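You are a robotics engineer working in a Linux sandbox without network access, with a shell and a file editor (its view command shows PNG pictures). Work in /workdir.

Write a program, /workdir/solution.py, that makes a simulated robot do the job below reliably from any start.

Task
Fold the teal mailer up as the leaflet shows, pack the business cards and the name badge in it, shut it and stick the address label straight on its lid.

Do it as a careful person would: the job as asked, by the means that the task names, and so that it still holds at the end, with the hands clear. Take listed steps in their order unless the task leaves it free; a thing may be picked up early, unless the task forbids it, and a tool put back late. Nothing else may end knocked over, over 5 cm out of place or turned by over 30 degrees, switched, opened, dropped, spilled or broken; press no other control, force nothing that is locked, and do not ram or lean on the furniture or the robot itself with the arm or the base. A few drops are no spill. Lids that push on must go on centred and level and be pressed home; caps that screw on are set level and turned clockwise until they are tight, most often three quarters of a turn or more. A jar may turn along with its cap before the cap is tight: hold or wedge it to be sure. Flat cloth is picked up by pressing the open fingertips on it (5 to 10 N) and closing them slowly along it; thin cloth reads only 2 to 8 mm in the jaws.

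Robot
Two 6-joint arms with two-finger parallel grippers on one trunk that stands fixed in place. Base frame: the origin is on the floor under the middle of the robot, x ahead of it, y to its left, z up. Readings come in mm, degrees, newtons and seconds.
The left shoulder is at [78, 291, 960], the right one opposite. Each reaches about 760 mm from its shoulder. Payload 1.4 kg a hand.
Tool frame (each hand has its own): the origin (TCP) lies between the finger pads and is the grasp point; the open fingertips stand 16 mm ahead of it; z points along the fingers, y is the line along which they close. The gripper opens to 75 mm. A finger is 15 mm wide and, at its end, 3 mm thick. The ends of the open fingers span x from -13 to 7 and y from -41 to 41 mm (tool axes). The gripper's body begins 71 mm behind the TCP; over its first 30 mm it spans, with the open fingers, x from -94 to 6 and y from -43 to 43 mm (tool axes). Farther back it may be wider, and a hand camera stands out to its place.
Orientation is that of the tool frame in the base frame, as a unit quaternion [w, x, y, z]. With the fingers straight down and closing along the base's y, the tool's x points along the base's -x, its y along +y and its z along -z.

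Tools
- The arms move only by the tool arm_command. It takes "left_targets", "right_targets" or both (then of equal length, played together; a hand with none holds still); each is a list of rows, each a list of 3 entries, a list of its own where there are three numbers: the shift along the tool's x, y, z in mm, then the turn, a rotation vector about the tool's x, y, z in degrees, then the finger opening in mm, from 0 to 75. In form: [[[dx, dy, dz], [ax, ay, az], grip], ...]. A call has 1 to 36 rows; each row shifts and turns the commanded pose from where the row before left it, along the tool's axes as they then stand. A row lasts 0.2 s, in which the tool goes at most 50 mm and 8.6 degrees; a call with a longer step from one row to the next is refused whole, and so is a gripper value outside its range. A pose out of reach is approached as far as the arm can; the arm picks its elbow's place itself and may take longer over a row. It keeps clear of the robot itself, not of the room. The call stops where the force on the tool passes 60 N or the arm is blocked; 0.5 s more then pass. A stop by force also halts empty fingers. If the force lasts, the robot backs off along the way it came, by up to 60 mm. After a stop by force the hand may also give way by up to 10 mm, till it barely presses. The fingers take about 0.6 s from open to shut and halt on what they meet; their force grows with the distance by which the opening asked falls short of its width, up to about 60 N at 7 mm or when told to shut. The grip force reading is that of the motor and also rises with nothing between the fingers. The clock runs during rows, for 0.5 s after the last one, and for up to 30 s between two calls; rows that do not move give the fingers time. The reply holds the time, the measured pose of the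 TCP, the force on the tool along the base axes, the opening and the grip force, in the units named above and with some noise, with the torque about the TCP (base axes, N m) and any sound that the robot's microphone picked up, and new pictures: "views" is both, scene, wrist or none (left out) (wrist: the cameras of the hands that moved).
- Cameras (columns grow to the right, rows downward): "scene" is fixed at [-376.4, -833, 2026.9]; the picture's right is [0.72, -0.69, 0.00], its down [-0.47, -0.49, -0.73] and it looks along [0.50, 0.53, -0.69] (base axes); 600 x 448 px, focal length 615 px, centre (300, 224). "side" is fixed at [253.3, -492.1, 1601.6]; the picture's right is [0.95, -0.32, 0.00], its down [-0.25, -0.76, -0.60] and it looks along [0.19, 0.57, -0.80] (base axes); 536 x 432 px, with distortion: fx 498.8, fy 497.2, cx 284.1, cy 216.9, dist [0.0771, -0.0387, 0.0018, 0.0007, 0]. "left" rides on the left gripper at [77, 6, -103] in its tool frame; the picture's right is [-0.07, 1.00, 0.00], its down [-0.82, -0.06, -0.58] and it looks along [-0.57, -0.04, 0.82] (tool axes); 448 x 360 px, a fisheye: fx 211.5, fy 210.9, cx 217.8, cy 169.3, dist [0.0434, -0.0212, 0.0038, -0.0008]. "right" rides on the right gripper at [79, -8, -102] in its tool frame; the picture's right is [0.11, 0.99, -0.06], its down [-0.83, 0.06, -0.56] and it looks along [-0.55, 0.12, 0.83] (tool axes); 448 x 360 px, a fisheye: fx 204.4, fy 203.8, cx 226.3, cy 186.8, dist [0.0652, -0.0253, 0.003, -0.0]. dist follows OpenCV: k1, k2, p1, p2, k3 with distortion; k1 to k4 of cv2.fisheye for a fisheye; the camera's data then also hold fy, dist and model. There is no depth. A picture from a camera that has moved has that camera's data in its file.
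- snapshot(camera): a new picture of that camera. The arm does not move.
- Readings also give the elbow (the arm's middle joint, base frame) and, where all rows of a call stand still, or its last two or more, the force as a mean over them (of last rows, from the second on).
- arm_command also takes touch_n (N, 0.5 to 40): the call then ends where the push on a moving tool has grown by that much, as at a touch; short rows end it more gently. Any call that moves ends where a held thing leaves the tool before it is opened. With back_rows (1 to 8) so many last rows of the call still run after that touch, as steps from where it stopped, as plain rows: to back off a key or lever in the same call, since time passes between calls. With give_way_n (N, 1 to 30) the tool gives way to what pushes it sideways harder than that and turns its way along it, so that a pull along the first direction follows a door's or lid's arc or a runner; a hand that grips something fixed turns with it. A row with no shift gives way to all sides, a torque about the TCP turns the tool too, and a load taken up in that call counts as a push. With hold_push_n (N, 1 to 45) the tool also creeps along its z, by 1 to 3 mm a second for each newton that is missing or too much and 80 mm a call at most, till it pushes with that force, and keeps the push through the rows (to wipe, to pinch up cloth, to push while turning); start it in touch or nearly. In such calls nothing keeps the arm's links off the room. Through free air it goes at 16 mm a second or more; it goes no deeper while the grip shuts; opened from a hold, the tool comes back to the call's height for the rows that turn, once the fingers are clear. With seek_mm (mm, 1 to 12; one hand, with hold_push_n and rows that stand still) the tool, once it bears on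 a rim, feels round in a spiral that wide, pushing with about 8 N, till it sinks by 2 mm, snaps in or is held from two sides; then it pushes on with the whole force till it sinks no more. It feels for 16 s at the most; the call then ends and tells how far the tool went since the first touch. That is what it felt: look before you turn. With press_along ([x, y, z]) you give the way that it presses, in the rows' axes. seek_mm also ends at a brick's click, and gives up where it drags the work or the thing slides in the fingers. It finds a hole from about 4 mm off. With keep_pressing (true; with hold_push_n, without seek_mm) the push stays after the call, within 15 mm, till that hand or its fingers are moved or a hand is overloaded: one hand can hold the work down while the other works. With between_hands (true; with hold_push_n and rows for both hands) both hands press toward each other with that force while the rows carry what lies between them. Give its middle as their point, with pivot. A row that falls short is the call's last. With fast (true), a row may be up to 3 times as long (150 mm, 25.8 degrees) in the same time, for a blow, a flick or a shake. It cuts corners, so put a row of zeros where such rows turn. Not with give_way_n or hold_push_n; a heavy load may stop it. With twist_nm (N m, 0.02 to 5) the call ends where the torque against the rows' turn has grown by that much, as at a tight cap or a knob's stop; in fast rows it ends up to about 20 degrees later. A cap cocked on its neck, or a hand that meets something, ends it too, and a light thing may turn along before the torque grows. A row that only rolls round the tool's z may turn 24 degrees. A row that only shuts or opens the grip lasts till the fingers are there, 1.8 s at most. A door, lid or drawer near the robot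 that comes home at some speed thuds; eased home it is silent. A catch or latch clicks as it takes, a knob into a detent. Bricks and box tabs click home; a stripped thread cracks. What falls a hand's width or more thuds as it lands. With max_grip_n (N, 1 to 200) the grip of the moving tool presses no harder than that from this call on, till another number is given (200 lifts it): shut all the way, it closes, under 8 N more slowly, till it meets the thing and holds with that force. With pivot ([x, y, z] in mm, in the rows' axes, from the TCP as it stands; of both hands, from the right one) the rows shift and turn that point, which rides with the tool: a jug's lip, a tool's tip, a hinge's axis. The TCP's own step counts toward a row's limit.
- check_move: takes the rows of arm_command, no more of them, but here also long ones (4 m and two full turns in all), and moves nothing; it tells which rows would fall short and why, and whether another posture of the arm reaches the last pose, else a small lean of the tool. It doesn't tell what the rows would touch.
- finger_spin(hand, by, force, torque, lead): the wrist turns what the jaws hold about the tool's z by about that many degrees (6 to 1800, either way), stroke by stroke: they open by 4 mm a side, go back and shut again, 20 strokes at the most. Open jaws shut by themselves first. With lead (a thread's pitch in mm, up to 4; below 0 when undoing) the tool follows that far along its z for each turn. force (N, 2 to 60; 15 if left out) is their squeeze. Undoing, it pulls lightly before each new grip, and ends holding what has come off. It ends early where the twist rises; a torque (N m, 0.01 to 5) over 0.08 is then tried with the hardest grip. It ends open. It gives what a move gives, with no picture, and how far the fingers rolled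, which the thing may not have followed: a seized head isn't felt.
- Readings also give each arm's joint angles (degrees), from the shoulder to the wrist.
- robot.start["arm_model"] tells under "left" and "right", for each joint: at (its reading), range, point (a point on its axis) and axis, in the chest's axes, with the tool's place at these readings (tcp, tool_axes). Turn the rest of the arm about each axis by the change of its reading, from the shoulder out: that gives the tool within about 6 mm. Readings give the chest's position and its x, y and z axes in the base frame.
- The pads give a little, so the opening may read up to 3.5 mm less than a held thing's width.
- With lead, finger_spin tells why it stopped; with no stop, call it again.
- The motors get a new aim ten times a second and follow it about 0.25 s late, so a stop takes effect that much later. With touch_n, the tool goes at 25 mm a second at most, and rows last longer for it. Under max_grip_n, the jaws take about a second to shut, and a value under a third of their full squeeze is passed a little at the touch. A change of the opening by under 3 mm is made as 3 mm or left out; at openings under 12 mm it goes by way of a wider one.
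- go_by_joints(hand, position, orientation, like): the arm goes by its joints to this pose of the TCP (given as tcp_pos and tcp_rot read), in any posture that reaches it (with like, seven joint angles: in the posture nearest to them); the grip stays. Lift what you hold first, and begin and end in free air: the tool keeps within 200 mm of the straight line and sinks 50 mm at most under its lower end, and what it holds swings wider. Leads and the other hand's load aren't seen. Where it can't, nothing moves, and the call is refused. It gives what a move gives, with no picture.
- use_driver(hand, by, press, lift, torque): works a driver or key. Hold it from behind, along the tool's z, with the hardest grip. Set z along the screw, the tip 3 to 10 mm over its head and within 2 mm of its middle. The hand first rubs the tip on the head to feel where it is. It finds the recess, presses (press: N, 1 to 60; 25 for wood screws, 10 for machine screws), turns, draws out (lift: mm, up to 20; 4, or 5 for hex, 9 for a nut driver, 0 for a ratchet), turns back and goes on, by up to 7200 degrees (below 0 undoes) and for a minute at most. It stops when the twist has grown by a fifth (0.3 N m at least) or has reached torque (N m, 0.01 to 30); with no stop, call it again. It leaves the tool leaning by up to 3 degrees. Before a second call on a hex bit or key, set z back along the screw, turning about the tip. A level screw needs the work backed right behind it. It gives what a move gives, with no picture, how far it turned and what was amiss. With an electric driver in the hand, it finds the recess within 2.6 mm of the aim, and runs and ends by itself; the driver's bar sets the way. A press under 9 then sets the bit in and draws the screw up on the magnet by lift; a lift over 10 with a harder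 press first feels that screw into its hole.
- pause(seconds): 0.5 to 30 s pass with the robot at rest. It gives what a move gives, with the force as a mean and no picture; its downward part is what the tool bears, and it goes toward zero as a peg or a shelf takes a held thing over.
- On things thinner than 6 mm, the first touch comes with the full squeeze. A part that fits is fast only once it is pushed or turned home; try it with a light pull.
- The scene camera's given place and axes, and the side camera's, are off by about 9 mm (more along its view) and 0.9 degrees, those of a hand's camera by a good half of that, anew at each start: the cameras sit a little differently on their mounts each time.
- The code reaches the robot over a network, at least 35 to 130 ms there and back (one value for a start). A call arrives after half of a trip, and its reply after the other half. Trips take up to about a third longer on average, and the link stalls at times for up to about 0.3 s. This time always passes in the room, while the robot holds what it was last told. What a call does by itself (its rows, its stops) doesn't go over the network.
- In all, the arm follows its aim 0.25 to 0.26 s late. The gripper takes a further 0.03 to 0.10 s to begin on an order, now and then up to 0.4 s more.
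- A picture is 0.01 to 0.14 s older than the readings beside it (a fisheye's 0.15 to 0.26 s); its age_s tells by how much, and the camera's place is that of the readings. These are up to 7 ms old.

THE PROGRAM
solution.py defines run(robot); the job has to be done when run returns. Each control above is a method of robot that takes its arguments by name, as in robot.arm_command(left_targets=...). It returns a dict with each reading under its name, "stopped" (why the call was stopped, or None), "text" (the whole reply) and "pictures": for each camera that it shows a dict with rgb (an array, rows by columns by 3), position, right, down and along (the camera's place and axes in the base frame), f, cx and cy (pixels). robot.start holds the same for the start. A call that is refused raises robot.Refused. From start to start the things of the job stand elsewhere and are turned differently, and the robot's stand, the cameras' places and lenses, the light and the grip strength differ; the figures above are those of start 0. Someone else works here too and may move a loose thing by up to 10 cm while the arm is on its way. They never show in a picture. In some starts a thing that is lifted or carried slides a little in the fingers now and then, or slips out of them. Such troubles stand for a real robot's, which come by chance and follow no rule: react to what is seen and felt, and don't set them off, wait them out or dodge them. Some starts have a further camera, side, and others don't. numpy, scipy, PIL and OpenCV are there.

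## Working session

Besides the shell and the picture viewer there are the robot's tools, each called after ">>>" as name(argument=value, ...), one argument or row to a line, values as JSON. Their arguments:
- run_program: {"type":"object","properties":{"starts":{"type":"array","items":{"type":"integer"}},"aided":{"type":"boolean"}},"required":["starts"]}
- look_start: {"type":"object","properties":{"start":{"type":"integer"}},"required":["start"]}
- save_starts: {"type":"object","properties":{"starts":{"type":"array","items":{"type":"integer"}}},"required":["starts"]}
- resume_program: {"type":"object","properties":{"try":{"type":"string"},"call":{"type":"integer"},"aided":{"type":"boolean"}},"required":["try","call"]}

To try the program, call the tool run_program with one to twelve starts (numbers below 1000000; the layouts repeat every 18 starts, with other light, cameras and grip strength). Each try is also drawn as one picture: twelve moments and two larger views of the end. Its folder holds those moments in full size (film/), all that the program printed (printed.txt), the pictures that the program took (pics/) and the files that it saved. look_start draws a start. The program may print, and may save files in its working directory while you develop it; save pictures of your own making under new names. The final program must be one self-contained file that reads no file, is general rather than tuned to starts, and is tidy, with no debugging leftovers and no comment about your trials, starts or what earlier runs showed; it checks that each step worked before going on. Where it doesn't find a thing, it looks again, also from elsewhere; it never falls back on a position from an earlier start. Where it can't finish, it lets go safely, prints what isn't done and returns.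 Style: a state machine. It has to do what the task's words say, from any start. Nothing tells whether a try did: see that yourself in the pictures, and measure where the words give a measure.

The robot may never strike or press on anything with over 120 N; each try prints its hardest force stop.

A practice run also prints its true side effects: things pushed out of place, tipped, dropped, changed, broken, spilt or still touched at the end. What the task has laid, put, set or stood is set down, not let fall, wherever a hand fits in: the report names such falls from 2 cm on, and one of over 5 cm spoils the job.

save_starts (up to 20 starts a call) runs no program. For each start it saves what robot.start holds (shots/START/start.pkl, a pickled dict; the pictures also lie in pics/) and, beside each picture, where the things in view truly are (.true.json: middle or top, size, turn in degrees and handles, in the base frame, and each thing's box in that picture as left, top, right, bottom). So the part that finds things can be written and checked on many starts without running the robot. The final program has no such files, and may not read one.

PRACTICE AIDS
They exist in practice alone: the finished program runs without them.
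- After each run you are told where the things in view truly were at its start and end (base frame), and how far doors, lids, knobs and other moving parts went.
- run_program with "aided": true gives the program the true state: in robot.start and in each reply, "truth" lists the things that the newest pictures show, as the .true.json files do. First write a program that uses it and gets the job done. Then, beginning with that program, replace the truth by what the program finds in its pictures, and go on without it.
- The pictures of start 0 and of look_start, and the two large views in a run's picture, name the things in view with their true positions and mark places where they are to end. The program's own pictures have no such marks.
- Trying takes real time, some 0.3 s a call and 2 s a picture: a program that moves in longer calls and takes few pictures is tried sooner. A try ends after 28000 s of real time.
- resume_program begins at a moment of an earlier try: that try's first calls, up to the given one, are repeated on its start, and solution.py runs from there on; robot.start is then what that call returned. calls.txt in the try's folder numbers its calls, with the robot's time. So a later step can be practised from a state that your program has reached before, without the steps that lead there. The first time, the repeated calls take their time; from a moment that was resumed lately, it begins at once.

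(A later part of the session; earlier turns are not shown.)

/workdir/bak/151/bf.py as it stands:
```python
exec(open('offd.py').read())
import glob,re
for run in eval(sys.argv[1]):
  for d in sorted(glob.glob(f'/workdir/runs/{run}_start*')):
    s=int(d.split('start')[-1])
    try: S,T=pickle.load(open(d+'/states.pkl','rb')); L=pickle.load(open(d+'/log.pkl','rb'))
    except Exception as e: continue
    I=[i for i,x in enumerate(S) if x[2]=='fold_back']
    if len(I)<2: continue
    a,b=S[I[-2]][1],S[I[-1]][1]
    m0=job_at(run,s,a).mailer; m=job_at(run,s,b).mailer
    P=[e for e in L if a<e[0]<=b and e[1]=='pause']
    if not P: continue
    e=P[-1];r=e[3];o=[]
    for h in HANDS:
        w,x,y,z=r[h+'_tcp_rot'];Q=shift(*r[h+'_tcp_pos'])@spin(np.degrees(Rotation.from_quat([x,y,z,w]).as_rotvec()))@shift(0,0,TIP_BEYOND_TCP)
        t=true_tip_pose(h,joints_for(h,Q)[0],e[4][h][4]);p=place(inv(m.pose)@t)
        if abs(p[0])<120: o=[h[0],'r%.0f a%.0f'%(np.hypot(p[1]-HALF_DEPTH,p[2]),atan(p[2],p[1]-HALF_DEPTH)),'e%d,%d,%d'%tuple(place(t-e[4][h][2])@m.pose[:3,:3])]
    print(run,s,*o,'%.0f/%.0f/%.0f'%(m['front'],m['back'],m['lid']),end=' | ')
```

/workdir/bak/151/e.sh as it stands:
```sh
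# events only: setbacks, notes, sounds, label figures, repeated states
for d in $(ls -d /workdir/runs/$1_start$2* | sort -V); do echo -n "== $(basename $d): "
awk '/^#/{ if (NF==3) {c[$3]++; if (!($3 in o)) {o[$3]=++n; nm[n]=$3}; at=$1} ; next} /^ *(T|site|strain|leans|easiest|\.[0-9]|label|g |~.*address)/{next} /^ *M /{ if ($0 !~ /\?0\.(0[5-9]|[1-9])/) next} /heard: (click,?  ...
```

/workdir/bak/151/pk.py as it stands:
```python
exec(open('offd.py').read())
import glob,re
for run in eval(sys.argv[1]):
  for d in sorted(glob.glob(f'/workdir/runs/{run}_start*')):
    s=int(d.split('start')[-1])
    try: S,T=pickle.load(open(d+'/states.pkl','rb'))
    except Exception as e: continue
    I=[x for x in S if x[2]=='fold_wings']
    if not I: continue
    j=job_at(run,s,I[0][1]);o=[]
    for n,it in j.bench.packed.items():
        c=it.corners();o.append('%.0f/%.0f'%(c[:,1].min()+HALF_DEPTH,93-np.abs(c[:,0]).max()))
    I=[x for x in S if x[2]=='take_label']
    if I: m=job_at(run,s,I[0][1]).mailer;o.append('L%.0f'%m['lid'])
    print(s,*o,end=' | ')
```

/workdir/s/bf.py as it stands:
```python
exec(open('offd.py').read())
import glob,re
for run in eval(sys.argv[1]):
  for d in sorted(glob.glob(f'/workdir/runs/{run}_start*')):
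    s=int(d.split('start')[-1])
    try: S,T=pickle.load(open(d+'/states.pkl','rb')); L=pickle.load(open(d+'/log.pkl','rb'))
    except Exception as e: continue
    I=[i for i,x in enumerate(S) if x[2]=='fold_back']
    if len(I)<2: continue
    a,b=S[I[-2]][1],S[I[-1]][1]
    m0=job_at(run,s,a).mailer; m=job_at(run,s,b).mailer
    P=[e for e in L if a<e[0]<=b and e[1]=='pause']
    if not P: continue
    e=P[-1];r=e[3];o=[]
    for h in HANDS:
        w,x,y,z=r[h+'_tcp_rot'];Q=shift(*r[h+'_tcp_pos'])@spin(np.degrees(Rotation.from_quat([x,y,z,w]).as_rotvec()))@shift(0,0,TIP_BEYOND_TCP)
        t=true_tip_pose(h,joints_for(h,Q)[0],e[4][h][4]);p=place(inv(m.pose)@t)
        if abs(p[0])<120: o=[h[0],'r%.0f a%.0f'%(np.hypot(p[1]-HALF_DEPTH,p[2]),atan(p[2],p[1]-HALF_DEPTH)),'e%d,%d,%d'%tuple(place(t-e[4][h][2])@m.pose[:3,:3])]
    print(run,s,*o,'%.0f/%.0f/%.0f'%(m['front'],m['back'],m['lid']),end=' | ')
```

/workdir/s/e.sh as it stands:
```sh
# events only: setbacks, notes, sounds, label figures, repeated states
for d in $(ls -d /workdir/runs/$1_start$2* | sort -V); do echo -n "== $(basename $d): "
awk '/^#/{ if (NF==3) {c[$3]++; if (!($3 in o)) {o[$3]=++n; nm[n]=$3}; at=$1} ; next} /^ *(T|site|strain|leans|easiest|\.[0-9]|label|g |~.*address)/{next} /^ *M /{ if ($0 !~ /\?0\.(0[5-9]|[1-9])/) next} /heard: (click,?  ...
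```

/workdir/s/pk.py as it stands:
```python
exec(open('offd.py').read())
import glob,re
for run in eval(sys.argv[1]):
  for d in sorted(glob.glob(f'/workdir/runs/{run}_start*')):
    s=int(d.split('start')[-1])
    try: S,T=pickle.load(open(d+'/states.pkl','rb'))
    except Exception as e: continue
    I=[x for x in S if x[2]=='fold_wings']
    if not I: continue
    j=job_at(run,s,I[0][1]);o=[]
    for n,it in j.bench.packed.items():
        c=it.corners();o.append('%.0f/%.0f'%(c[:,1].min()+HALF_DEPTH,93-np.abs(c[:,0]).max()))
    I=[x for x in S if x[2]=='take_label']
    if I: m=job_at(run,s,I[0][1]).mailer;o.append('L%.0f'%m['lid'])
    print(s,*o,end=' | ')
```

>>> run_program(
  starts=[270,272,274,276,278,281,283,285,287],
)

```text
start 270: the program ran to its end; ended at 1991 s after 883 calls; force stops 0; side effects: none; picture: runs/151_start270/film.png
truly, at the start (base frame, mm): teal mailer middle [529.0, 61.0, 751.0], turned 86.0 degrees; business cards middle [401.0, -236.0, 759.0], turned -143.0 degrees; teal mailer inside top [525.0, 62.0, 752.0], turned 86.0 degrees; name badge middle [709.0, -113.0, 758.0], turned -91.0 degrees; address label middle [389.0, 375.0, 825.0], turned -94.0 degrees; teal mailer tuck flap middle [283.0, 76.0, 751.0], turned to -0.0 degrees (shut 90.0, open 0.0); teal mailer lid middle [363.0, 72.0, 751.0], turned to -0.0 degrees (shut 90.0, open 0.0); teal mailer right lid wing middle [368.0, 186.0, 751.0], turned to 0.0 degrees (shut 90.0, open 0.0); name slat middle [422.0, -433.0, 767.0], turned -90.0 degrees; teal mailer back wall middle [445.0, 67.0, 751.0], turned to -0.0 degrees (shut 90.0, open 0.0); teal mailer right back ear middle [454.0, 189.0, 751.0], turned to 0.0 degrees (shut 90.0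, open 0.0); name slat middle [459.0, -432.0, 767.0], turned -90.0 degrees; teal mailer left lid wing middle [354.0, -42.0, 751.0], turned to 0.0 degrees (shut 90.0, open 0.0); name slat middle [497.0, -432.0, 767.0], turned -90.0 degrees; teal mailer left back ear middle [439.0, -56.0, 751.0], turned to 0.0 degrees (shut 90.0, open 0.0); teal mailer right outer wall middle [537.0, 191.0, 751.0], turned to -0.0 degrees (shut 90.0, open 0.0)
truly, at the end (base frame, mm): teal mailer middle [417.0, -45.0, 751.0], turned -97.0 degrees; business cards middle [418.0, -78.0, 761.0], turned 179.0 degrees; teal mailer inside top [421.0, -46.0, 752.0], turned -97.0 degrees; name badge middle [418.0, -4.0, 760.0], turned 179.0 degrees; address label middle [414.0, -62.0, 808.0], turned -95.0 degrees; label feeder middle [433.0, 372.0, 787.0], turned -94.0 degrees; name slat middle [422.0, -433.0, 767.0], turned -90.0 degrees; name slat middle [459.0, -432.0, 767.0], turned -90.0 degrees; name slat middle [497.0, -432.0, 767.0], turned -90.0 degrees; teal mailer right wall top middle [406.0, -144.0, 809.0], turned to 94.8 degrees (shut 90.0, open 0.0); slat holder middle [516.0, -432.0, 757.0], turned -90.0 degrees; teal mailer right front ear middle [375.0, -140.0, 778.0], turned to 89.5 degrees (shut 90.0, open 0.0); name slat middle [535.0, -432.0, 767.0], turned -90.0 degrees; teal mailer right outer wall middle [406.0, -146.0, 780.0], turned to 89.6 degrees (shut 90.0, open 0.0); teal mailer right inner wall middle [406.0, -141.0, 780.0], turned to 84.9 degrees (shut 90.0, open 0.0); teal mailer right lid wing middle [407.0, -133.0, 786.0], turned to 102.5 degrees (shut 90.0, open 0.0)
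truly, parts that move: teal mailer tuck flap turns from 90 (shut) to 0 (open) degrees: -0 at the start, -0.1 to 113.9 on the way, 88.1 at the end; teal mailer lid turns from 90 (shut) to 0 (open) degrees: -0 at the start, -15.1 to 91.4 on the way, 91.4 at the end; teal mailer right lid wing turns from 90 (shut) to 0 (open) degrees: 0 at the start, -0.3 to 172 on the way, 102.5 at the end; teal mailer back wall turns from 90 (shut) to 0 (open) degrees: -0 at the start, -0 to 149.6 on the way, 90.8 at the end; teal mailer right back ear turns from 90 (shut) to 0 (open) degrees: 0 at the start, -22 to 142.6 on the way, 89.5 at the end; teal mailer left lid wing turns from 90 (shut) to 0 (open) degrees: 0 at the start, -5.8 to 172 on the way, 102.9 at the end; teal mailer left back ear turns from 90 (shut) to 0 (open) degrees: 0 at the start, -22 to 156 on the way, 89.5 at the end; teal mailer right outer wall turns from 90 (shut) to 0 (open) degrees: -0 at the start, -0 to 90.7 on the way, 89.6 at the end

start 272: the program ran to its end; ended at 1630 s after 719 calls; force stops 0; side effects: none; picture: runs/151_start272/film.png
truly, at the start (base frame, mm): teal mailer middle [524.0, 171.0, 745.0], turned 109.0 degrees; business cards middle [495.0, -233.0, 752.0], turned -18.0 degrees; teal mailer inside top [521.0, 170.0, 746.0], turned 109.0 degrees; name badge middle [444.0, -78.0, 752.0], turned 55.0 degrees; address label middle [407.0, 435.0, 819.0], turned -75.0 degrees; teal mailer right lid wing middle [328.0, 223.0, 745.0], turned to 0.0 degrees (shut 90.0, open 0.0); teal mailer right back ear middle [406.0, 260.0, 745.0], turned to 0.0 degrees (shut 90.0, open 0.0); name slat middle [430.0, -392.0, 761.0], turned -83.0 degrees; teal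 mailer right wall top middle [471.0, 324.0, 745.0], turned to 0.0 degrees (shut 90.0, open 0.0); teal mailer right inner wall middle [461.0, 353.0, 745.0], turned to 0.0 degrees (shut 90.0, open 0.0); teal mailer right outer wall middle [481.0, 294.0, 745.0], turned to -0.0 degrees (shut 90.0, open 0.0); name slat middle [468.0, -387.0, 761.0], turned -83.0 degrees; teal mailer lid middle [367.0, 116.0, 745.0], turned to -0.0 degrees (shut 90.0, open 0.0); label feeder middle [450.0, 446.0, 781.0], turned -75.0 degrees; teal mailer back wall middle [445.0, 144.0, 745.0], turned to -0.0 degrees (shut 90.0, open 0.0); teal mailer tuck flap middle [292.0, 90.0, 745.0], turned to -0.0 degrees (shut 90.0, open 0.0)
truly, at the end (base frame, mm): teal mailer middle [446.0, 10.0, 745.0], turned -87.0 degrees; business cards middle [453.0, -26.0, 754.0], turned 3.0 degrees; teal mailer inside top [450.0, 10.0, 746.0], turned -87.0 degrees; name badge middle [456.0, 45.0, 754.0], turned 1.0 degrees; address label middle [445.0, -10.0, 802.0], turned -86.0 degrees; name slat middle [430.0, -392.0, 761.0], turned -83.0 degrees; label feeder middle [450.0, 446.0, 781.0], turned -75.0 degrees; name slat middle [468.0, -387.0, 761.0], turned -83.0 degrees; name slat middle [505.0, -383.0, 761.0], turned -83.0 degrees; slat holder middle [524.0, -380.0, 751.0], turned -83.0 degrees; name slat middle [543.0, -378.0, 761.0], turned -83.0 degrees; teal mailer left wall top middle [441.0, 109.0, 802.0], turned to 95.2 degrees (shut 90.0, open 0.0); name slat middle [581.0, -374.0, 761.0], turned -83.0 degrees; teal mailer left front ear middle [411.0, 107.0, 772.0], turned to 89.5 degrees (shut 90.0, open 0.0); teal mailer left outer wall middle [441.0, 111.0, 774.0], turned to 89.6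 degrees (shut 90.0, open 0.0); teal mailer right wall top middle [451.0, -88.0, 802.0], turned to 95.6 degrees (shut 90.0, open 0.0)
truly, parts that move: teal mailer right lid wing turns from 90 (shut) to 0 (open) degrees: 0 at the start, -4 to 172 on the way, 102.8 at the end; teal mailer right back ear turns from 90 (shut) to 0 (open) degrees: 0 at the start, -42 to 153.5 on the way, 89.5 at the end; teal mailer right wall top turns from 90 (shut) to 0 (open) degrees: 0 at the start, 0 to 102.9 on the way, 95.6 at the end; teal mailer right inner wall turns from 90 (shut) to 0 (open) degrees: 0 at the start, 0 to 105.6 on the way, 83.6 at the end; teal mailer right outer wall turns from 90 (shut) to 0 (open) degrees: -0 at the start, -0 to 90.5 on the way, 89.6 at the end; teal mailer lid turns from 90 (shut) to 0 (open) degrees: -0 at the start, -18 to 91.5 on the way, 91.5 at the end; teal mailer back wall turns from 90 (shut) to 0 (open) degrees: -0 at the start, -0.1 to 153.9 on the way, 90.7 at the end; teal mailer tuck flap turns from 90 (shut) to 0 (open) degrees: -0 at the start, -0.2 to 114 on the way, 88.1 at the end

start 274: the program ran to its end; ended at 2157 s after 891 calls; force stops 0; side effects: none; picture: runs/151_start274/film.png
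truly, at the start (base frame, mm): teal mailer middle [520.0, 123.0, 744.0], turned 138.0 degrees; business cards middle [620.0, -277.0, 753.0], turned 52.0 degrees; teal mailer inside top [518.0, 120.0, 745.0], turned 138.0 degrees; name badge middle [436.0, -241.0, 751.0], turned -79.0 degrees; address label middle [640.0, 306.0, 818.0], turned -50.0 degrees; teal mailer right back ear middle [374.0, 143.0, 744.0], turned to 0.0 degrees (shut 90.0, open 0.0); teal mailer right inner wall middle [377.0, 251.0, 744.0], turned to 0.0 degrees (shut 90.0, open 0.0); teal mailer right wall top middle [400.0, 230.0, 744.0], turned to 0.0 degrees (shut 90.0, open 0.0); teal mailer right outer wall middle [423.0, 210.0, 744.0], turned to 0.0 degrees (shut 90.0, open 0.0); teal mailer right lid wing middle [323.0, 73.0, 744.0], turned to 0.0 degrees (shut 90.0, open 0.0); teal mailer right front ear middle [483.0, 266.0, 744.0], turned to -0.0 degrees (shut 90.0, open 0.0); teal mailer back wall middle [464.0, 60.0, 744.0], turned to -0.0 degrees (shut 90.0, open 0.0); teal mailer tuck flap middle [356.0, -61.0, 744.0], turned to -0.0 degrees (shut 90.0, open 0.0); teal mailer lid middle [409.0, -1.0, 744.0], turned to -0.0 degrees (shut 90.0, open 0.0); teal mailer front wall middle [576.0, 186.0, 744.0], turned to 0.0 degrees (shut 90.0, open 0.0); teal mailer left lid wing middle [494.0, -78.0, 744.0], turned to 0.0 degrees (shut 90.0, open 0.0)
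truly, at the end (base frame, mm): teal mailer middle [470.0, -60.0, 744.0], turned -79.0 degrees; business cards middle [479.0, -86.0, 755.0], turned 10.0 degrees; teal mailer inside top [474.0, -59.0, 745.0], turned -79.0 degrees; name badge middle [478.0, -18.0, 753.0], turned 11.0 degrees; address label middle [471.0, -78.0, 801.0], turned -78.0 degrees; name slat middle [517.0, -468.0, 760.0], turned -83.0 degrees; teal mailer right wall top middle [489.0, -157.0, 802.0], turned to 95.6 degrees (shut 90.0, open 0.0); name slat middle [555.0, -463.0, 760.0], turned -83.0 degrees; teal mailer right outer wall middle [489.0, -159.0, 773.0], turned to 89.6 degrees (shut 90.0, open 0.0); teal mailer right inner wall middle [488.0, -154.0, 773.0], turned to 83.7 degrees (shut 90.0, open 0.0); teal mailer right lid wing middle [486.0, -146.0, 779.0], turned to 103.0 degrees (shut 90.0, open 0.0); teal mailer right back ear middle [519.0, -151.0, 771.0], turned to 89.5 degrees (shut 90.0, open 0.0); name slat middle [593.0, -458.0, 760.0], turned -83.0 degrees; teal mailer front wall middle [416.0, -71.0, 773.0], turned to 89.4 degrees (shut 90.0, open 0.0); teal mailer tuck flap middle [418.0, -70.0, 772.0], turned to 88.2 degrees (shut 90.0, open 0.0); teal mailer lid middle [470.0, -60.0, 800.0], turned to 91.4 degrees (shut 90.0, open 0.0)
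truly, parts that move: teal mailer right back ear turns from 90 (shut) to 0 (open) degrees: 0 at the start, -11.7 to 159.7 on the way, 89.5 at the end; teal mailer right inner wall turns from 90 (shut) to 0 (open) degrees: 0 at the start, -0.4 to 109.3 on the way, 83.7 at the end; teal mailer right wall top turns from 90 (shut) to 0 (open) degrees: 0 at the start, 0 to 103.1 on the way, 95.6 at the end; teal mailer right outer wall turns from 90 (shut) to 0 (open) degrees: 0 at the start, 0 to 91.3 on the way, 89.6 at the end; teal mailer right lid wing turns from 90 (shut) to 0 (open) degrees: 0 at the start, -4.7 to 172 on the way, 103 at the end; teal mailer right front ear turns from 90 (shut) to 0 (open) degrees: -0 at the start, -7.6 to 152.6 on the way, 89.5 at the end; teal mailer back wall turns from 90 (shut) to 0 (open) degrees: -0 at the start, -0.1 to 146.1 on the way, 90.8 at the end; teal mailer tuck flap turns from 90 (shut) to 0 (open) degrees: -0 at the start, -0.1 to 113.9 on the way, 88.2 at the end

start 276: the program ran to its end; ended at 1417 s after 619 calls; force stops 0; side effects: none; picture: runs/151_start276/film.png
truly, at the start (base frame, mm): teal mailer middle [439.0, -60.0, 758.0], turned -130.0 degrees; business cards middle [591.0, -393.0, 766.0], turned -166.0 degrees; teal mailer inside top [442.0, -62.0, 759.0], turned -130.0 degrees; name badge middle [403.0, -350.0, 765.0], turned 94.0 degrees; address label middle [585.0, 241.0, 832.0], turned -94.0 degrees; teal mailer front wall middle [375.0, -5.0, 758.0], turned to 0.0 degrees (shut 90.0, open 0.0); teal mailer right front ear middle [297.0, -100.0, 758.0], turned to -0.0 degrees (shut 90.0, open 0.0); teal mailer right inner wall middle [315.0, -206.0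, 758.0], turned to 0.0 degrees (shut 90.0, open 0.0); teal mailer right wall top middle [335.0, -183.0, 758.0], turned to 0.0 degrees (shut 90.0, open 0.0); teal mailer right outer wall middle [355.0, -159.0, 758.0], turned to 0.0 degrees (shut 90.0, open 0.0); teal mailer right back ear middle [423.0, -206.0, 758.0], turned to 0.0 degrees (shut 90.0, open 0.0); teal mailer left front ear middle [455.0, 87.0, 758.0], turned to -0.0 degrees (shut 90.0, open 0.0); teal mailer right lid wing middle [494.0, -255.0, 758.0], turned to 0.0 degrees (shut 90.0, open 0.0); teal mailer left outer wall middle [523.0, 40.0, 758.0], turned to 0.0 degrees (shut 90.0, open 0.0); teal mailer back wall middle [503.0, -114.0, 758.0], turned to -0.0 degrees (shut 90.0, open 0.0); teal mailer left wall top middle [543.0, 64.0, 758.0], turned to 0.0 degrees (shut 90.0, open 0.0)
truly, at the end (base frame, mm): teal mailer middle [481.0, -97.0, 758.0], turned -94.0 degrees; business cards middle [477.0, -133.0, 768.0], turned 174.0 degrees; teal mailer inside top [485.0, -97.0, 759.0], turned -94.0 degrees; address label middle [476.0, -115.0, 815.0], turned -94.0 degrees; name slat middle [298.0, -567.0, 773.0], turned -103.0 degrees; name slat middle [333.0, -575.0, 773.0], turned -103.0 degrees; name slat middle [368.0, -584.0, 773.0], turned -103.0 degrees; teal mailer right wall top middle [473.0, -195.0, 816.0], turned to 93.1 degrees (shut 90.0, open 0.0); teal mailer right front ear middle [442.0, -193.0, 785.0], turned to 89.5 degrees (shut 90.0, open 0.0); name slat middle [403.0, -592.0, 773.0], turned -103.0 degrees; slat holder middle [386.0, -588.0, 763.0], turned -103.0 degrees; teal mailer right outer wall middle [473.0, -197.0, 787.0], turned to 89.6 degrees (shut 90.0, open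 0.0); teal mailer right inner wall middle [473.0, -193.0, 787.0], turned to 86.7 degrees (shut 90.0, open 0.0); teal mailer right lid wing middle [474.0, -184.0, 793.0], turned to 102.9 degrees (shut 90.0, open 0.0); name slat middle [438.0, -600.0, 773.0], turned -103.0 degrees; teal mailer right back ear middle [504.0, -197.0, 785.0], turned to 89.5 degrees (shut 90.0, open 0.0)
truly, parts that move: teal mailer front wall turns from 90 (shut) to 0 (open) degrees: 0 at the start, 0 to 146.7 on the way, 89.7 at the end; teal mailer right front ear turns from 90 (shut) to 0 (open) degrees: -0 at the start, -21.2 to 150.9 on the way, 89.5 at the end; teal mailer right inner wall turns from 90 (shut) to 0 (open) degrees: 0 at the start, 0 to 109.8 on the way, 86.7 at the end; teal mailer right wall top turns from 90 (shut) to 0 (open) degrees: 0 at the start, 0 to 103.1 on the way, 93.1 at the end; teal mailer right outer wall turns from 90 (shut) to 0 (open) degrees: 0 at the start, 0 to 90.5 on the way, 89.6 at the end; teal mailer right back ear turns from 90 (shut) to 0 (open) degrees: 0 at the start, -26.6 to 153.3 on the way, 89.5 at the end; teal mailer left front ear turns from 90 (shut) to 0 (open) degrees: -0 at the start, -21.2 to 147 on the way, 89.5 at the end; teal mailer right lid wing turns from 90 (shut) to 0 (open) degrees: 0 at the start, -5.1 to 172 on the way, 102.9 at the end

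start 278: the program ran to its end; ended at 1552 s after 661 calls; force stops 0; side effects: none; picture: runs/151_start278/film.png
truly, at the start (base frame, mm): teal mailer middle [408.0, 144.0, 758.0], turned -35.0 degrees; business cards middle [542.0, -75.0, 765.0], turned 25.0 degrees; teal mailer inside top [410.0, 147.0, 759.0], turned -35.0 degrees; name badge middle [529.0, -215.0, 765.0], turned -134.0 degrees; address label middle [547.0, 438.0, 832.0], turned -70.0 degrees; teal mailer left outer wall middle [302.0, 219.0, 758.0], turned to 0.0 degrees (shut 90.0, open 0.0); teal mailer left wall top middle [276.0, 237.0, 758.0], turned to 0.0 degrees (shut 90.0, open 0.0); teal mailer left back ear middle [355.0, 282.0, 758.0], turned to 0.0 degrees (shut 90.0, open 0.0); teal mailer left inner wall middle [251.0, 255.0, 758.0], turned to 0.0 degrees (shut 90.0, open 0.0); teal mailer left front ear middle [260.0, 147.0, 758.0], turned to -0.0 degrees (shut 90.0, open 0.0); name slat middle [489.0, -407.0, 774.0], turned -78.0 degrees; teal mailer back wall middle [456.0, 213.0, 758.0], turned to -0.0 degrees (shut 90.0, open 0.0); teal mailer left lid wing middle [412.0, 348.0, 758.0], turned to 0.0 degrees (shut 90.0, open 0.0); teal mailer front wall middle [360.0, 76.0, 758.0], turned to 0.0 degrees (shut 90.0, open 0.0); name slat middle [527.0, -399.0, 774.0], turned -78.0 degrees; teal mailer lid middle [504.0, 281.0, 758.0], turned to -0.0 degrees (shut 90.0, open 0.0)
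truly, at the end (base frame, mm): teal mailer middle [490.0, -48.0, 758.0], turned -95.0 degrees; business cards middle [494.0, -82.0, 767.0], turned -6.0 degrees; teal mailer inside top [494.0, -48.0, 759.0], turned -95.0 degrees; address label middle [487.0, -67.0, 815.0], turned -95.0 degrees; name slat middle [489.0, -407.0, 774.0], turned -78.0 degrees; name slat middle [527.0, -399.0, 774.0], turned -78.0 degrees; teal mailer right wall top middle [481.0, -146.0, 816.0], turned to 91.7 degrees (shut 90.0, open 0.0); name slat middle [565.0, -390.0, 774.0], turned -78.0 degrees; teal mailer right front ear middle [450.0, -143.0, 785.0], turned to 89.5 degrees (shut 90.0, open 0.0); teal mailer right outer wall middle [481.0, -149.0, 787.0], turned to 89.5 degrees (shut 90.0, open 0.0); teal mailer right inner wall middle [482.0, -144.0, 787.0], turned to 87.6 degrees (shut 90.0, open 0.0); teal mailer right lid wing middle [482.0, -135.0, 792.0], turned to 103.0 degrees (shut 90.0, open 0.0); label feeder middle [588.0, 453.0, 794.0], turned -69.0 degrees; slat holder middle [583.0, -386.0, 764.0], turned -78.0 degrees; name slat middle [602.0, -382.0, 774.0], turned -78.0 degrees; teal mailer right back ear middle [512.0, -149.0, 785.0], turned to 89.5 degrees (shut 90.0, open 0.0)
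truly, parts that move: teal mailer left outer wall turns from 90 (shut) to 0 (open) degrees: 0 at the start, 0 to 90.5 on the way, 89.6 at the end; teal mailer left wall top turns from 90 (shut) to 0 (open) degrees: 0 at the start, -0.2 to 102.9 on the way, 95.3 at the end; teal mailer left back ear turns from 90 (shut) to 0 (open) degrees: 0 at the start, -11.2 to 150.6 on the way, 89.5 at the end; teal mailer left inner wall turns from 90 (shut) to 0 (open) degrees: 0 at the start, 0 to 108.9 on the way, 84 at the end; teal mailer left front ear turns from 90 (shut) to 0 (open) degrees: -0 at the start, -19 to 154.2 on the way, 89.5 at the end; teal mailer back wall turns from 90 (shut) to 0 (open) degrees: -0 at the start, -0.1 to 145.8 on the way, 90.9 at the end; teal mailer left lid wing turns from 90 (shut) to 0 (open) degrees: 0 at the start, 0 to 172 on the way, 103 at the end; teal mailer front wall turns from 90 (shut) to 0 (open) degrees: 0 at the start, 0 to 145.9 on the way, 89.4 at the end

start 281: the program ran to its end; ended at 1415 s after 621 calls; force stops 0; side effects: none; picture: runs/151_start281/film.png
truly, at the start (base frame, mm): teal mailer middle [403.0, 37.0, 756.0], turned -106.0 degrees; business cards middle [391.0, -313.0, 764.0], turned -107.0 degrees; teal mailer inside top [407.0, 36.0, 757.0], turned -106.0 degrees; name badge middle [592.0, -224.0, 763.0], turned -152.0 degrees; address label middle [528.0, 324.0, 831.0], turned -118.0 degrees; teal mailer right inner wall middle [351.0, -148.0, 756.0], turned to 0.0 degrees (shut 90.0, open 0.0); teal mailer front wall middle [322.0, 59.0, 756.0], turned to 0.0 degrees (shut 90.0, open 0.0); teal mailer left front ear middle [357.0, 177.0, 756.0], turned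 to -0.0 degrees (shut 90.0, open 0.0); teal mailer right wall top middle [359.0, -119.0, 756.0], turned to 0.0 degrees (shut 90.0, open 0.0); teal mailer right outer wall middle [368.0, -89.0, 756.0], turned to 0.0 degrees (shut 90.0, open 0.0); teal mailer left outer wall middle [438.0, 162.0, 756.0], turned to 0.0 degrees (shut 90.0, open 0.0); teal mailer right back ear middle [449.0, -104.0, 756.0], turned to 0.0 degrees (shut 90.0, open 0.0); teal mailer right front ear middle [290.0, -59.0, 756.0], turned to -0.0 degrees (shut 90.0, open 0.0); teal mailer left wall top middle [446.0, 192.0, 756.0], turned to 0.0 degrees (shut 90.0, open 0.0); teal mailer left inner wall middle [455.0, 222.0, 756.0], turned to 0.0 degrees (shut 90.0, open 0.0); teal mailer left back ear middle [515.0, 132.0, 756.0], turned to 0.0 degrees (shut 90.0, open 0.0)
truly, at the end (base frame, mm): teal mailer middle [476.0, -59.0, 756.0], turned -96.0 degrees; teal mailer inside top [480.0, -60.0, 757.0], turned -96.0 degrees; name badge middle [488.0, -21.0, 765.0], turned 174.0 degrees; address label middle [470.0, -78.0, 814.0], turned -96.0 degrees; name slat middle [388.0, -493.0, 773.0], turned -91.0 degrees; name slat middle [427.0, -493.0, 773.0], turned -91.0 degrees; name slat middle [467.0, -494.0, 773.0], turned -91.0 degrees; slat holder middle [486.0, -494.0, 763.0], turned -91.0 degrees; name slat middle [506.0, -495.0, 773.0], turned -91.0 degrees; teal mailer right wall top middle [466.0, -157.0, 814.0], turned to 95.6 degrees (shut 90.0, open 0.0); teal mailer right front ear middle [436.0, -154.0, 784.0], turned to 89.5 degrees (shut 90.0, open 0.0); label feeder middle [566.0, 303.0, 793.0], turned -118.0 degrees; teal mailer right outer wall middle [466.0, -160.0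, 786.0], turned to 89.6 degrees (shut 90.0, open 0.0); teal mailer right inner wall middle [467.0, -155.0, 786.0], turned to 83.6 degrees (shut 90.0, open 0.0); teal mailer right lid wing middle [467.0, -146.0, 791.0], turned to 103.0 degrees (shut 90.0, open 0.0); name slat middle [545.0, -495.0, 773.0], turned -91.0 degrees
truly, parts that move: teal mailer right inner wall turns from 90 (shut) to 0 (open) degrees: 0 at the start, 0 to 107.5 on the way, 83.6 at the end; teal mailer front wall turns from 90 (shut) to 0 (open) degrees: 0 at the start, 0 to 147.3 on the way, 89.6 at the end; teal mailer left front ear turns from 90 (shut) to 0 (open) degrees: -0 at the start, -23 to 160.7 on the way, 89.5 at the end; teal mailer right wall top turns from 90 (shut) to 0 (open) degrees: 0 at the start, 0 to 97 on the way, 95.6 at the end; teal mailer right outer wall turns from 90 (shut) to 0 (open) degrees: 0 at the start, 0 to 90.5 on the way, 89.6 at the end; teal mailer left outer wall turns from 90 (shut) to 0 (open) degrees: 0 at the start, 0 to 90.5 on the way, 89.6 at the end; teal mailer right back ear turns from 90 (shut) to 0 (open) degrees: 0 at the start, -28.8 to 155.7 on the way, 89.5 at the end; teal mailer right front ear turns from 90 (shut) to 0 (open) degrees: -0 at the start, -10.1 to 153.4 on the way, 89.5 at the end

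start 283: the program ran to its end; ended at 1683 s after 735 calls; force stops 0; side effects: none; picture: runs/151_start283/film.png
truly, at the start (base frame, mm): teal mailer middle [425.0, 39.0, 751.0], turned 134.0 degrees; business cards middle [621.0, -413.0, 759.0], turned 14.0 degrees; teal mailer inside top [422.0, 36.0, 752.0], turned 134.0 degrees; name badge middle [422.0, -337.0, 758.0], turned -51.0 degrees; address label middle [456.0, 261.0, 825.0], turned -99.0 degrees; teal mailer right outer wall middle [335.0, 133.0, 751.0], turned to 0.0 degrees (shut 90.0, open 0.0); teal mailer left lid wing middle [382.0, -160.0, 751.0], turned to 0.0 degrees (shut 90.0, open 0.0); teal mailer right wall top middle [314.0, 156.0, 751.0], turned to 0.0 degrees (shut 90.0, open 0.0); teal mailer right back ear middle [281.0, 71.0, 751.0], turned to 0.0 degrees (shut 90.0, open 0.0); teal mailer right inner wall middle [292.0, 178.0, 751.0], turned to 0.0 degrees (shut 90.0, open 0.0); teal mailer right front ear middle [400.0, 185.0, 751.0], turned to -0.0 degrees (shut 90.0, open 0.0); teal mailer tuck flap middle [246.0, -131.0, 751.0], turned to -0.0 degrees (shut 90.0, open 0.0); teal mailer lid middle [304.0, -76.0, 751.0], turned to -0.0 degrees (shut 90.0, open 0.0); teal mailer left back ear middle [450.0, -106.0, 751.0], turned to 0.0 degrees (shut 90.0, open 0.0); teal mailer right lid wing middle [224.0, 6.0, 751.0], turned to 0.0 degrees (shut 90.0, open 0.0); teal mailer back wall middle [364.0, -19.0, 751.0], turned to -0.0 degrees (shut 90.0, open 0.0)
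truly, at the end (base frame, mm): teal mailer middle [477.0, -84.0, 751.0], turned -98.0 degrees; business cards middle [482.0, -114.0, 761.0], turned -7.0 degrees; teal mailer inside top [481.0, -84.0, 752.0], turned -98.0 degrees; name badge middle [494.0, -42.0, 760.0], turned -8.0 degrees; address label middle [469.0, -102.0, 808.0], turned -98.0 degrees; name slat middle [386.0, -547.0, 766.0], turned -88.0 degrees; name slat middle [420.0, -529.0, 766.0], turned -88.0 degrees; teal mailer right wall top middle [464.0, -181.0, 809.0], turned to 95.6 degrees (shut 90.0, open 0.0); label feeder middle [500.0, 254.0, 788.0], turned -98.0 degrees; teal mailer right front ear middle [433.0, -177.0, 779.0], turned to 89.5 degrees (shut 90.0, open 0.0); name slat middle [456.0, -544.0, 766.0], turned -88.0 degrees; teal mailer right outer wall middle [463.0, -184.0, 780.0], turned to 89.6 degrees (shut 90.0, open 0.0); teal mailer right inner wall middle [464.0, -178.0, 780.0], turned to 83.7 degrees (shut 90.0, open 0.0); teal mailer right lid wing middle [465.0, -170.0, 786.0], turned to 102.9 degrees (shut 90.0, open 0.0); slat holder middle [474.0, -543.0, 757.0], turned -88.0 degrees; name slat middle [491.0, -543.0, 766.0], turned -88.0 degrees
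truly, parts that move: teal mailer right outer wall turns from 90 (shut) to 0 (open) degrees: 0 at the start, 0 to 90.5 on the way, 89.6 at the end; teal mailer left lid wing turns from 90 (shut) to 0 (open) degrees: 0 at the start, -18 to 172 on the way, 102.7 at the end; teal mailer right wall top turns from 90 (shut) to 0 (open) degrees: 0 at the start, 0 to 102.4 on the way, 95.6 at the end; teal mailer right back ear turns from 90 (shut) to 0 (open) degrees: 0 at the start, -40.7 to 159.2 on the way, 89.5 at the end; teal mailer right inner wall turns from 90 (shut) to 0 (open) degrees: 0 at the start, -0.1 to 104.6 on the way, 83.7 at the end; teal mailer right front ear turns from 90 (shut) to 0 (open) degrees: -0 at the start, -9.3 to 152.7 on the way, 89.5 at the end; teal mailer tuck flap turns from 90 (shut) to 0 (open) degrees: -0 at the start, -0.4 to 114 on the way, 88 at the end; teal mailer lid turns from 90 (shut) to 0 (open) degrees: -0 at the start, -14.1 to 91.5 on the way, 91.5 at the end

start 285: the program ran to its end; ended at 1434 s after 616 calls; force stops 0; side effects: none; picture: runs/151_start285/film.png
truly, at the start (base frame, mm): teal mailer middle [376.0, -91.0, 743.0], turned -120.0 degrees; business cards middle [537.0, -317.0, 752.0], turned 100.0 degrees; teal mailer inside top [379.0, -93.0, 744.0], turned -120.0 degrees; name badge middle [382.0, -400.0, 750.0], turned 74.0 degrees; address label middle [638.0, 219.0, 818.0], turned -99.0 degrees; teal mailer right back ear middle [385.0, -239.0, 743.0], turned to 0.0 degrees (shut 90.0, open 0.0); teal mailer right wall top middle [295.0, -231.0, 743.0], turned to -0.0 degrees (shut 90.0, open 0.0); teal mailer right inner wall middle [279.0, -257.0, 743.0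], turned to -0.0 degrees (shut 90.0, open 0.0); teal mailer right outer wall middle [310.0, -204.0, 743.0], turned to 0.0 degrees (shut 90.0, open 0.0); teal mailer front wall middle [304.0, -49.0, 743.0], turned to -0.0 degrees (shut 90.0, open 0.0); teal mailer left front ear middle [367.0, 56.0, 743.0], turned to -0.0 degrees (shut 90.0, open 0.0); teal mailer right lid wing middle [464.0, -275.0, 743.0], turned to 0.0 degrees (shut 90.0, open 0.0); teal mailer right front ear middle [243.0, -156.0, 743.0], turned to 0.0 degrees (shut 90.0, open 0.0); teal mailer back wall middle [448.0, -134.0, 743.0], turned to -0.0 degrees (shut 90.0, open 0.0); teal mailer left outer wall middle [441.0, 21.0, 743.0], turned to -0.0 degrees (shut 90.0, open 0.0); teal mailer left wall top middle [457.0, 48.0, 743.0], turned to -0.0 degrees (shut 90.0, open 0.0)
truly, at the end (base frame, mm): teal mailer middle [466.0, -2.0, 743.0], turned -93.0 degrees; business cards middle [471.0, -39.0, 753.0], turned 177.0 degrees; teal mailer inside top [470.0, -2.0, 744.0], turned -93.0 degrees; name badge middle [477.0, 33.0, 752.0], turned 177.0 degrees; address label middle [461.0, -18.0, 801.0], turned -90.0 degrees; name slat middle [276.0, -596.0, 758.0], turned -100.0 degrees; name slat middle [312.0, -602.0, 758.0], turned -100.0 degrees; name slat middle [347.0, -609.0, 758.0], turned -100.0 degrees; name slat middle [383.0, -615.0, 758.0], turned -100.0 degrees; slat holder middle [365.0, -612.0, 749.0], turned -100.0 degrees; name slat middle [418.0, -622.0, 758.0], turned -100.0 degrees; teal mailer right wall top middle [461.0, -100.0, 801.0], turned to 95.4 degrees (shut 90.0, open 0.0); name slat middle [453.0, -628.0, 758.0], turned -100.0 degrees; teal mailer left wall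 top middle [471.0, 97.0, 801.0], turned to 96.3 degrees (shut 90.0, open 0.0); teal mailer right front ear middle [430.0, -99.0, 771.0], turned to 89.5 degrees (shut 90.0, open 0.0); teal mailer left front ear middle [440.0, 98.0, 771.0], turned to 89.5 degrees (shut 90.0, open 0.0)
truly, parts that move: teal mailer right back ear turns from 90 (shut) to 0 (open) degrees: 0 at the start, -17 to 156.1 on the way, 89.5 at the end; teal mailer right wall top turns from 90 (shut) to 0 (open) degrees: -0 at the start, -0 to 102.7 on the way, 95.4 at the end; teal mailer right inner wall turns from 90 (shut) to 0 (open) degrees: -0 at the start, -0 to 105.3 on the way, 83.9 at the end; teal mailer right outer wall turns from 90 (shut) to 0 (open) degrees: 0 at the start, 0 to 90.5 on the way, 89.6 at the end; teal mailer front wall turns from 90 (shut) to 0 (open) degrees: -0 at the start, -0 to 146.1 on the way, 89.4 at the end; teal mailer left front ear turns from 90 (shut) to 0 (open) degrees: -0 at the start, -19.4 to 161.6 on the way, 89.5 at the end; teal mailer right lid wing turns from 90 (shut) to 0 (open) degrees: 0 at the start, -0.9 to 171.9 on the way, 102.9 at the end; teal mailer right front ear turns from 90 (shut) to 0 (open) degrees: 0 at the start, -19.4 to 147.6 on the way, 89.5 at the end

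start 287: the program ran to its end; ended at 1496 s after 610 calls; force stops 0; side effects: none; picture: runs/151_start287/film.png
truly, at the start (base frame, mm): teal mailer middle [468.0, -237.0, 748.0], turned -114.0 degrees; business cards middle [374.0, -532.0, 756.0], turned 155.0 degrees; teal mailer inside top [472.0, -239.0, 749.0], turned -114.0 degrees; name badge middle [618.0, -514.0, 755.0], turned 102.0 degrees; address label middle [693.0, 33.0, 822.0], turned -90.0 degrees; teal mailer right front ear middle [343.0, -315.0, 748.0], turned to -0.0 degrees (shut 90.0, open 0.0); teal mailer right inner wall middle [389.0, -413.0, 748.0], turned to 0.0 degrees (shut 90.0, open 0.0); teal mailer right wall top middle [402.0, -384.0, 748.0], turned to 0.0 degrees (shut 90.0, open 0.0); teal mailer right outer wall middle [415.0, -356.0, 748.0], turned to 0.0 degrees (shut 90.0, open 0.0); teal mailer left front ear middle [443.0, -92.0, 748.0], turned to -0.0 degrees (shut 90.0, open 0.0); teal mailer right back ear middle [493.0, -383.0, 748.0], turned to 0.0 degrees (shut 90.0, open 0.0); teal mailer front wall middle [392.0, -203.0, 748.0], turned to 0.0 degrees (shut 90.0, open 0.0); teal mailer left outer wall middle [521.0, -119.0, 748.0], turned to 0.0 degrees (shut 90.0, open 0.0); teal mailer left wall top middle [534.0, -90.0, 748.0], turned to 0.0 degrees (shut 90.0, open 0.0); teal mailer left inner wall middle [547.0, -62.0, 748.0], turned to 0.0 degrees (shut 90.0, open 0.0); teal mailer back wall middle [545.0, -272.0, 748.0], turned to -0.0 degrees (shut 90.0, open 0.0)
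truly, at the end (base frame, mm): teal mailer middle [462.0, -145.0, 748.0], turned -82.0 degrees; business cards middle [467.0, -179.0, 758.0], turned -171.0 degrees; teal mailer inside top [466.0, -145.0, 749.0], turned -82.0 degrees; name badge middle [465.0, -106.0, 757.0], turned -172.0 degrees; address label middle [462.0, -160.0, 805.0], turned -83.0 degrees; teal mailer right wall top middle [476.0, -243.0, 806.0], turned to 90.2 degrees (shut 90.0, open 0.0); teal mailer right front ear middle [445.0, -247.0, 775.0], turned to 89.5 degrees (shut 90.0, open 0.0); teal mailer right outer wall middle [476.0, -245.0, 777.0], turned to 89.5 degrees (shut 90.0, open 0.0); teal mailer right lid wing middle [474.0, -232.0, 783.0], turned to 103.0 degrees (shut 90.0, open 0.0); teal mailer right inner wall middle [476.0, -240.0, 777.0], turned to 89.1 degrees (shut 90.0, open 0.0); teal mailer right back ear middle [506.0, -239.0, 775.0], turned to 89.5 degrees (shut 90.0, open 0.0); teal mailer front wall middle [407.0, -153.0, 776.0], turned to 89.4 degrees (shut 90.0, open 0.0); teal mailer tuck flap middle [409.0, -153.0, 776.0], turned to 88.3 degrees (shut 90.0, open 0.0); teal mailer lid middle [462.0, -145.0, 804.0], turned to 91.2 degrees (shut 90.0, open 0.0); teal mailer back wall middle [516.0, -138.0, 777.0], turned to 91.0 degrees (shut 90.0, open 0.0); name slat middle [343.0, -700.0, 764.0], turned -105.0 degrees
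truly, parts that move: teal mailer right front ear turns from 90 (shut) to 0 (open) degrees: -0 at the start, -1 to 149.2 on the way, 89.5 at the end; teal mailer right inner wall turns from 90 (shut) to 0 (open) degrees: 0 at the start, 0 to 106.2 on the way, 89.1 at the end; teal mailer right wall top turns from 90 (shut) to 0 (open) degrees: 0 at the start, 0 to 99.4 on the way, 90.2 at the end; teal mailer right outer wall turns from 90 (shut) to 0 (open) degrees: 0 at the start, 0 to 90.5 on the way, 89.5 at the end; teal mailer left front ear turns from 90 (shut) to 0 (open) degrees: -0 at the start, -13.3 to 168.8 on the way, 89.5 at the end; teal mailer right back ear turns from 90 (shut) to 0 (open) degrees: 0 at the start, -17.6 to 155.3 on the way, 89.5 at the end; teal mailer front wall turns from 90 (shut) to 0 (open) degrees: 0 at the start, 0 to 144.4 on the way, 89.4 at the end; teal mailer left outer wall turns from 90 (shut) to 0 (open) degrees: 0 at the start, 0 to 90.5 on the way, 89.5 at the end
```

```bash
cd /workdir/s; sh e.sh 151 '' 1100; python3 bf.py "(151,)"; echo; python3 pk.py "(151,)"; echo; grep -h "strain" ../runs/151_start*/out.txt | awk '{print int($2)}' | sort -n | tail -8 | tr '\n' ' '
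```

```text
== 151_start270: grasp -0.7 52.9 5.8|aside business cards [ 530.  -275.   769.2] 8.8 50.8|rake 38.3 [ 707.9 -114.   767.2] -1.3 -107.0|rake 1.6 [ 607.1 -118.2  767.2] -1.7 -107.0|grasp -0.7 36.6 3.1|aside name badge [ 380.  -620.   767.2] 13.7 41.4|grasp -0.7 52.9 6.2|aside business cards [ 530.  -305.   769.2] 38.6 22.5|rake 2.7 [ 525.6 -305.   769.1] -20.8 -57.0|grasp -0.7 52.9 5.4|aside business cards [ 560.  -275.   769.2] 10.2 51.0|grasp -0.7 52.9 4.8|grasp -0.7 36.4 2.8|#726 shut: something holds the right hand back|gape 62.7 58.6|held 1 0.91 [-0.9 -1.5  1.5] [ 1.3 -0.4 -6. ]|askew 2.5 [17.4 -2.3 60.3]| sur1 out9 fro2 bac3 ear4 sid5 pac6 ite1 win3 fla2 shu3 lid1 lab2 lab1 lab1 ins1
== 151_start272: grasp -0.7 56.5 7.8|aside business cards [ 425.  -545.   762.9] 31.6 25.0|grasp -0.7 33.6 4.0|aside name badge [ 365.  -275.   760.9] 55.0 16.9|#423 fold_sides: the left hand does not hold what it should|grasp -0.7 56.5 6.4|grasp -0.8 33.7 3.5|gape 61.5 58.7|held 1 0.92 [-2.5  1.4  0.3] [ 0.8 -0.8 -3.3]|askew 1.9 [20.2 -2.2 59.9]| sur1 out4 fro2 bac3 ear5 sid4 pac5 ite1 win3 fla2 shu2 lid1 lab2 lab1 lab1 ins1
== 151_start274: grasp -0.7 37.1 5.0|aside name badge [ 470.  -320.   760.8] 6.0 51.4|grasp -0.7 60.0 6.5|aside business cards [ 590.  -320.   762.8] 39.6 23.0|#454 fold_sides: the right hand does not hold what it should|#490 fold_sides: the right hand does not hold what it should|M 499,55,746/-112 fr=74 ba=81 ri=92 ?0.05|grasp -0.7 60.1 5.3|grasp -0.7 37.0 4.3|gape 62.1 58.7|held 1 0.94 [1.4 0.7 1.5] [ 0.7 -1.6 -0.5]|askew 0.5 [18.1 -1.6 59.8]| sur1 out4 fro2 bac8 ear3 sid8 pac7 ite2 win3 fla2 shu2 lid1 lab3 lab1 lab1 ins1
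== 151_start276: grasp -0.7 58.6 5.3|aside business cards [ 515.  -440.   776.1] 1.8 58.0|grasp -0.7 58.6 10.1|grasp -0.7 35.5 4.4|#467 shut: something holds the right hand back|gape 61.6 58.7|held 1 0.92 [-0.5 -1.   0.8] [-0.2 -0.8 -2.5]|askew 0.9 [16.9 -2.  60. ]| sur1 out3 fro2 bac3 ear3 sid4 pac5 ite1 win3 fla2 shu3 lid1 lab2 lab1 lab1 ins1
== 151_start278: grasp -0.7 52.6 9.8|aside business cards [ 410.  -245.   775.6] 18.5 39.0|grasp -0.7 52.6 5.7|grasp -0.7 37.5 3.5|aside name badge [ 440.  -245.   773.6] 9.6 56.1|grasp -0.7 37.5 3.7|gape 62.0 58.2|held 1 0.92 [-0.7  0.9  2.2] [ 1.3 -2.5 -0.7]|askew 0.9 [16.7 -1.2 60.1]| sur1 out3 fro2 bac5 ear3 sid4 pac6 ite1 win3 fla2 shu2 lid1 lab2 lab1 lab1 ins1
== 151_start281: grasp -0.7 37.1 2.9|aside name badge [ 515.  -320.   771.6] 6.1 51.8|grasp -0.7 55.6 9.3|aside business cards [ 560.  -215.   773.6] 12.5 51.3|grasp -0.7 55.6 8.0|grasp -0.7 37.1 2.4|gape 62.5 59.2|held 1 0.91 [-0.9 -2.4  1.9] [ 0.9 -0.9 -2.4]|askew -0.2 [17.7 -4.  60.5]| sur1 out3 fro2 bac3 ear3 sid3 pac5 ite1 win3 fla2 shu2 lid1 lab2 lab1 lab1 ins1
== 151_start283: grasp -0.7 34.6 3.9|aside name badge [ 485.  -380.   767.5] 2.5 57.2|!#232 left hand out of reach, approached as far as the arm can: row 3 (row 3: the arm would meet the robot's body; s|#225 lay_out_blank: a pose was out of reach|grasp -0.7 52.1 5.7|grasp -0.7 34.6 2.0|gape 62.5 58.7|held 1 0.91 [-0.8 -0.3  1.7] [ 1.1 -1.1 -2.6]|askew 0.0 [19.1 -6.5 60.6]| sur1 out8 fro2 bac3 ear5 sid4 pac5 ite1 win3 fla2 shu2 lid1 lab2 lab1 lab1 ins1
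== 151_start285: grasp -0.7 54.4 4.4|aside business cards [ 500.  -440.   761.7] 1.3 61.2|grasp -0.7 54.4 5.9|grasp -0.7 36.4 2.1|gape 61.6 58.6|held 1 0.92 [0.6 4.4 1.7] [ 2.6 -0.3  2.3]|askew 3.2 [15.7 -4.2 60.6]| sur1 out3 fro2 bac3 ear3 sid4 pac5 ite1 win3 fla2 shu2 lid1 lab2 lab1 lab1 ins1
== 151_start287: grasp -0.7 37.9 6.4|aside name badge [ 515.  -530.   763.6] 7.3 50.8|grasp -0.7 59.0 5.2|grasp -0.7 38.2 4.0|gape 63.2 59.4|held 1 0.92 [-3.3  1.3  0.8] [-0.9 -1.6 -3.8]|askew -0.7 [13.1 -1.7 60.5]| sur1 out3 fro2 bac3 ear4 sid4 pac5 ite1 win3 fla2 shu2 lid1 lab1 lab1 lab1 ins1
151 270 l r45 a144 e3,4,2 91/89/2 | 151 272 r r59 a153 e-2,-10,21 69/93/1 | 151 274 r r19 a100 e-10,24,18 86/86/1 | 151 276 r r51 a149 e-5,0,20 82/91/1 | 151 278 r r41 a138 e-1,8,5 88/86/1 | 151 281 r r52 a149 e-3,-2,12 90/92/1 | 151 283 r r47 a146 e-8,-3,15 85/95/-0 | 151 285 r r42 a142 e-1,7,8 89/86/3 | 151 287 r r41 a139 e0,8,0 83/87/2 | 
270 14/30 19/36 L86 | 272 12/30 29/37 L86 | 274 26/31 11/35 L85 | 276 13/29 24/35 L86 | 278 19/33 28/33 L86 | 281 15/33 26/33 L86 | 283 19/37 27/31 L86 | 285 19/29 27/35 L85 | 287 8/30 24/32 L85 | 
41 41 41 42 42 42 42 43 
```

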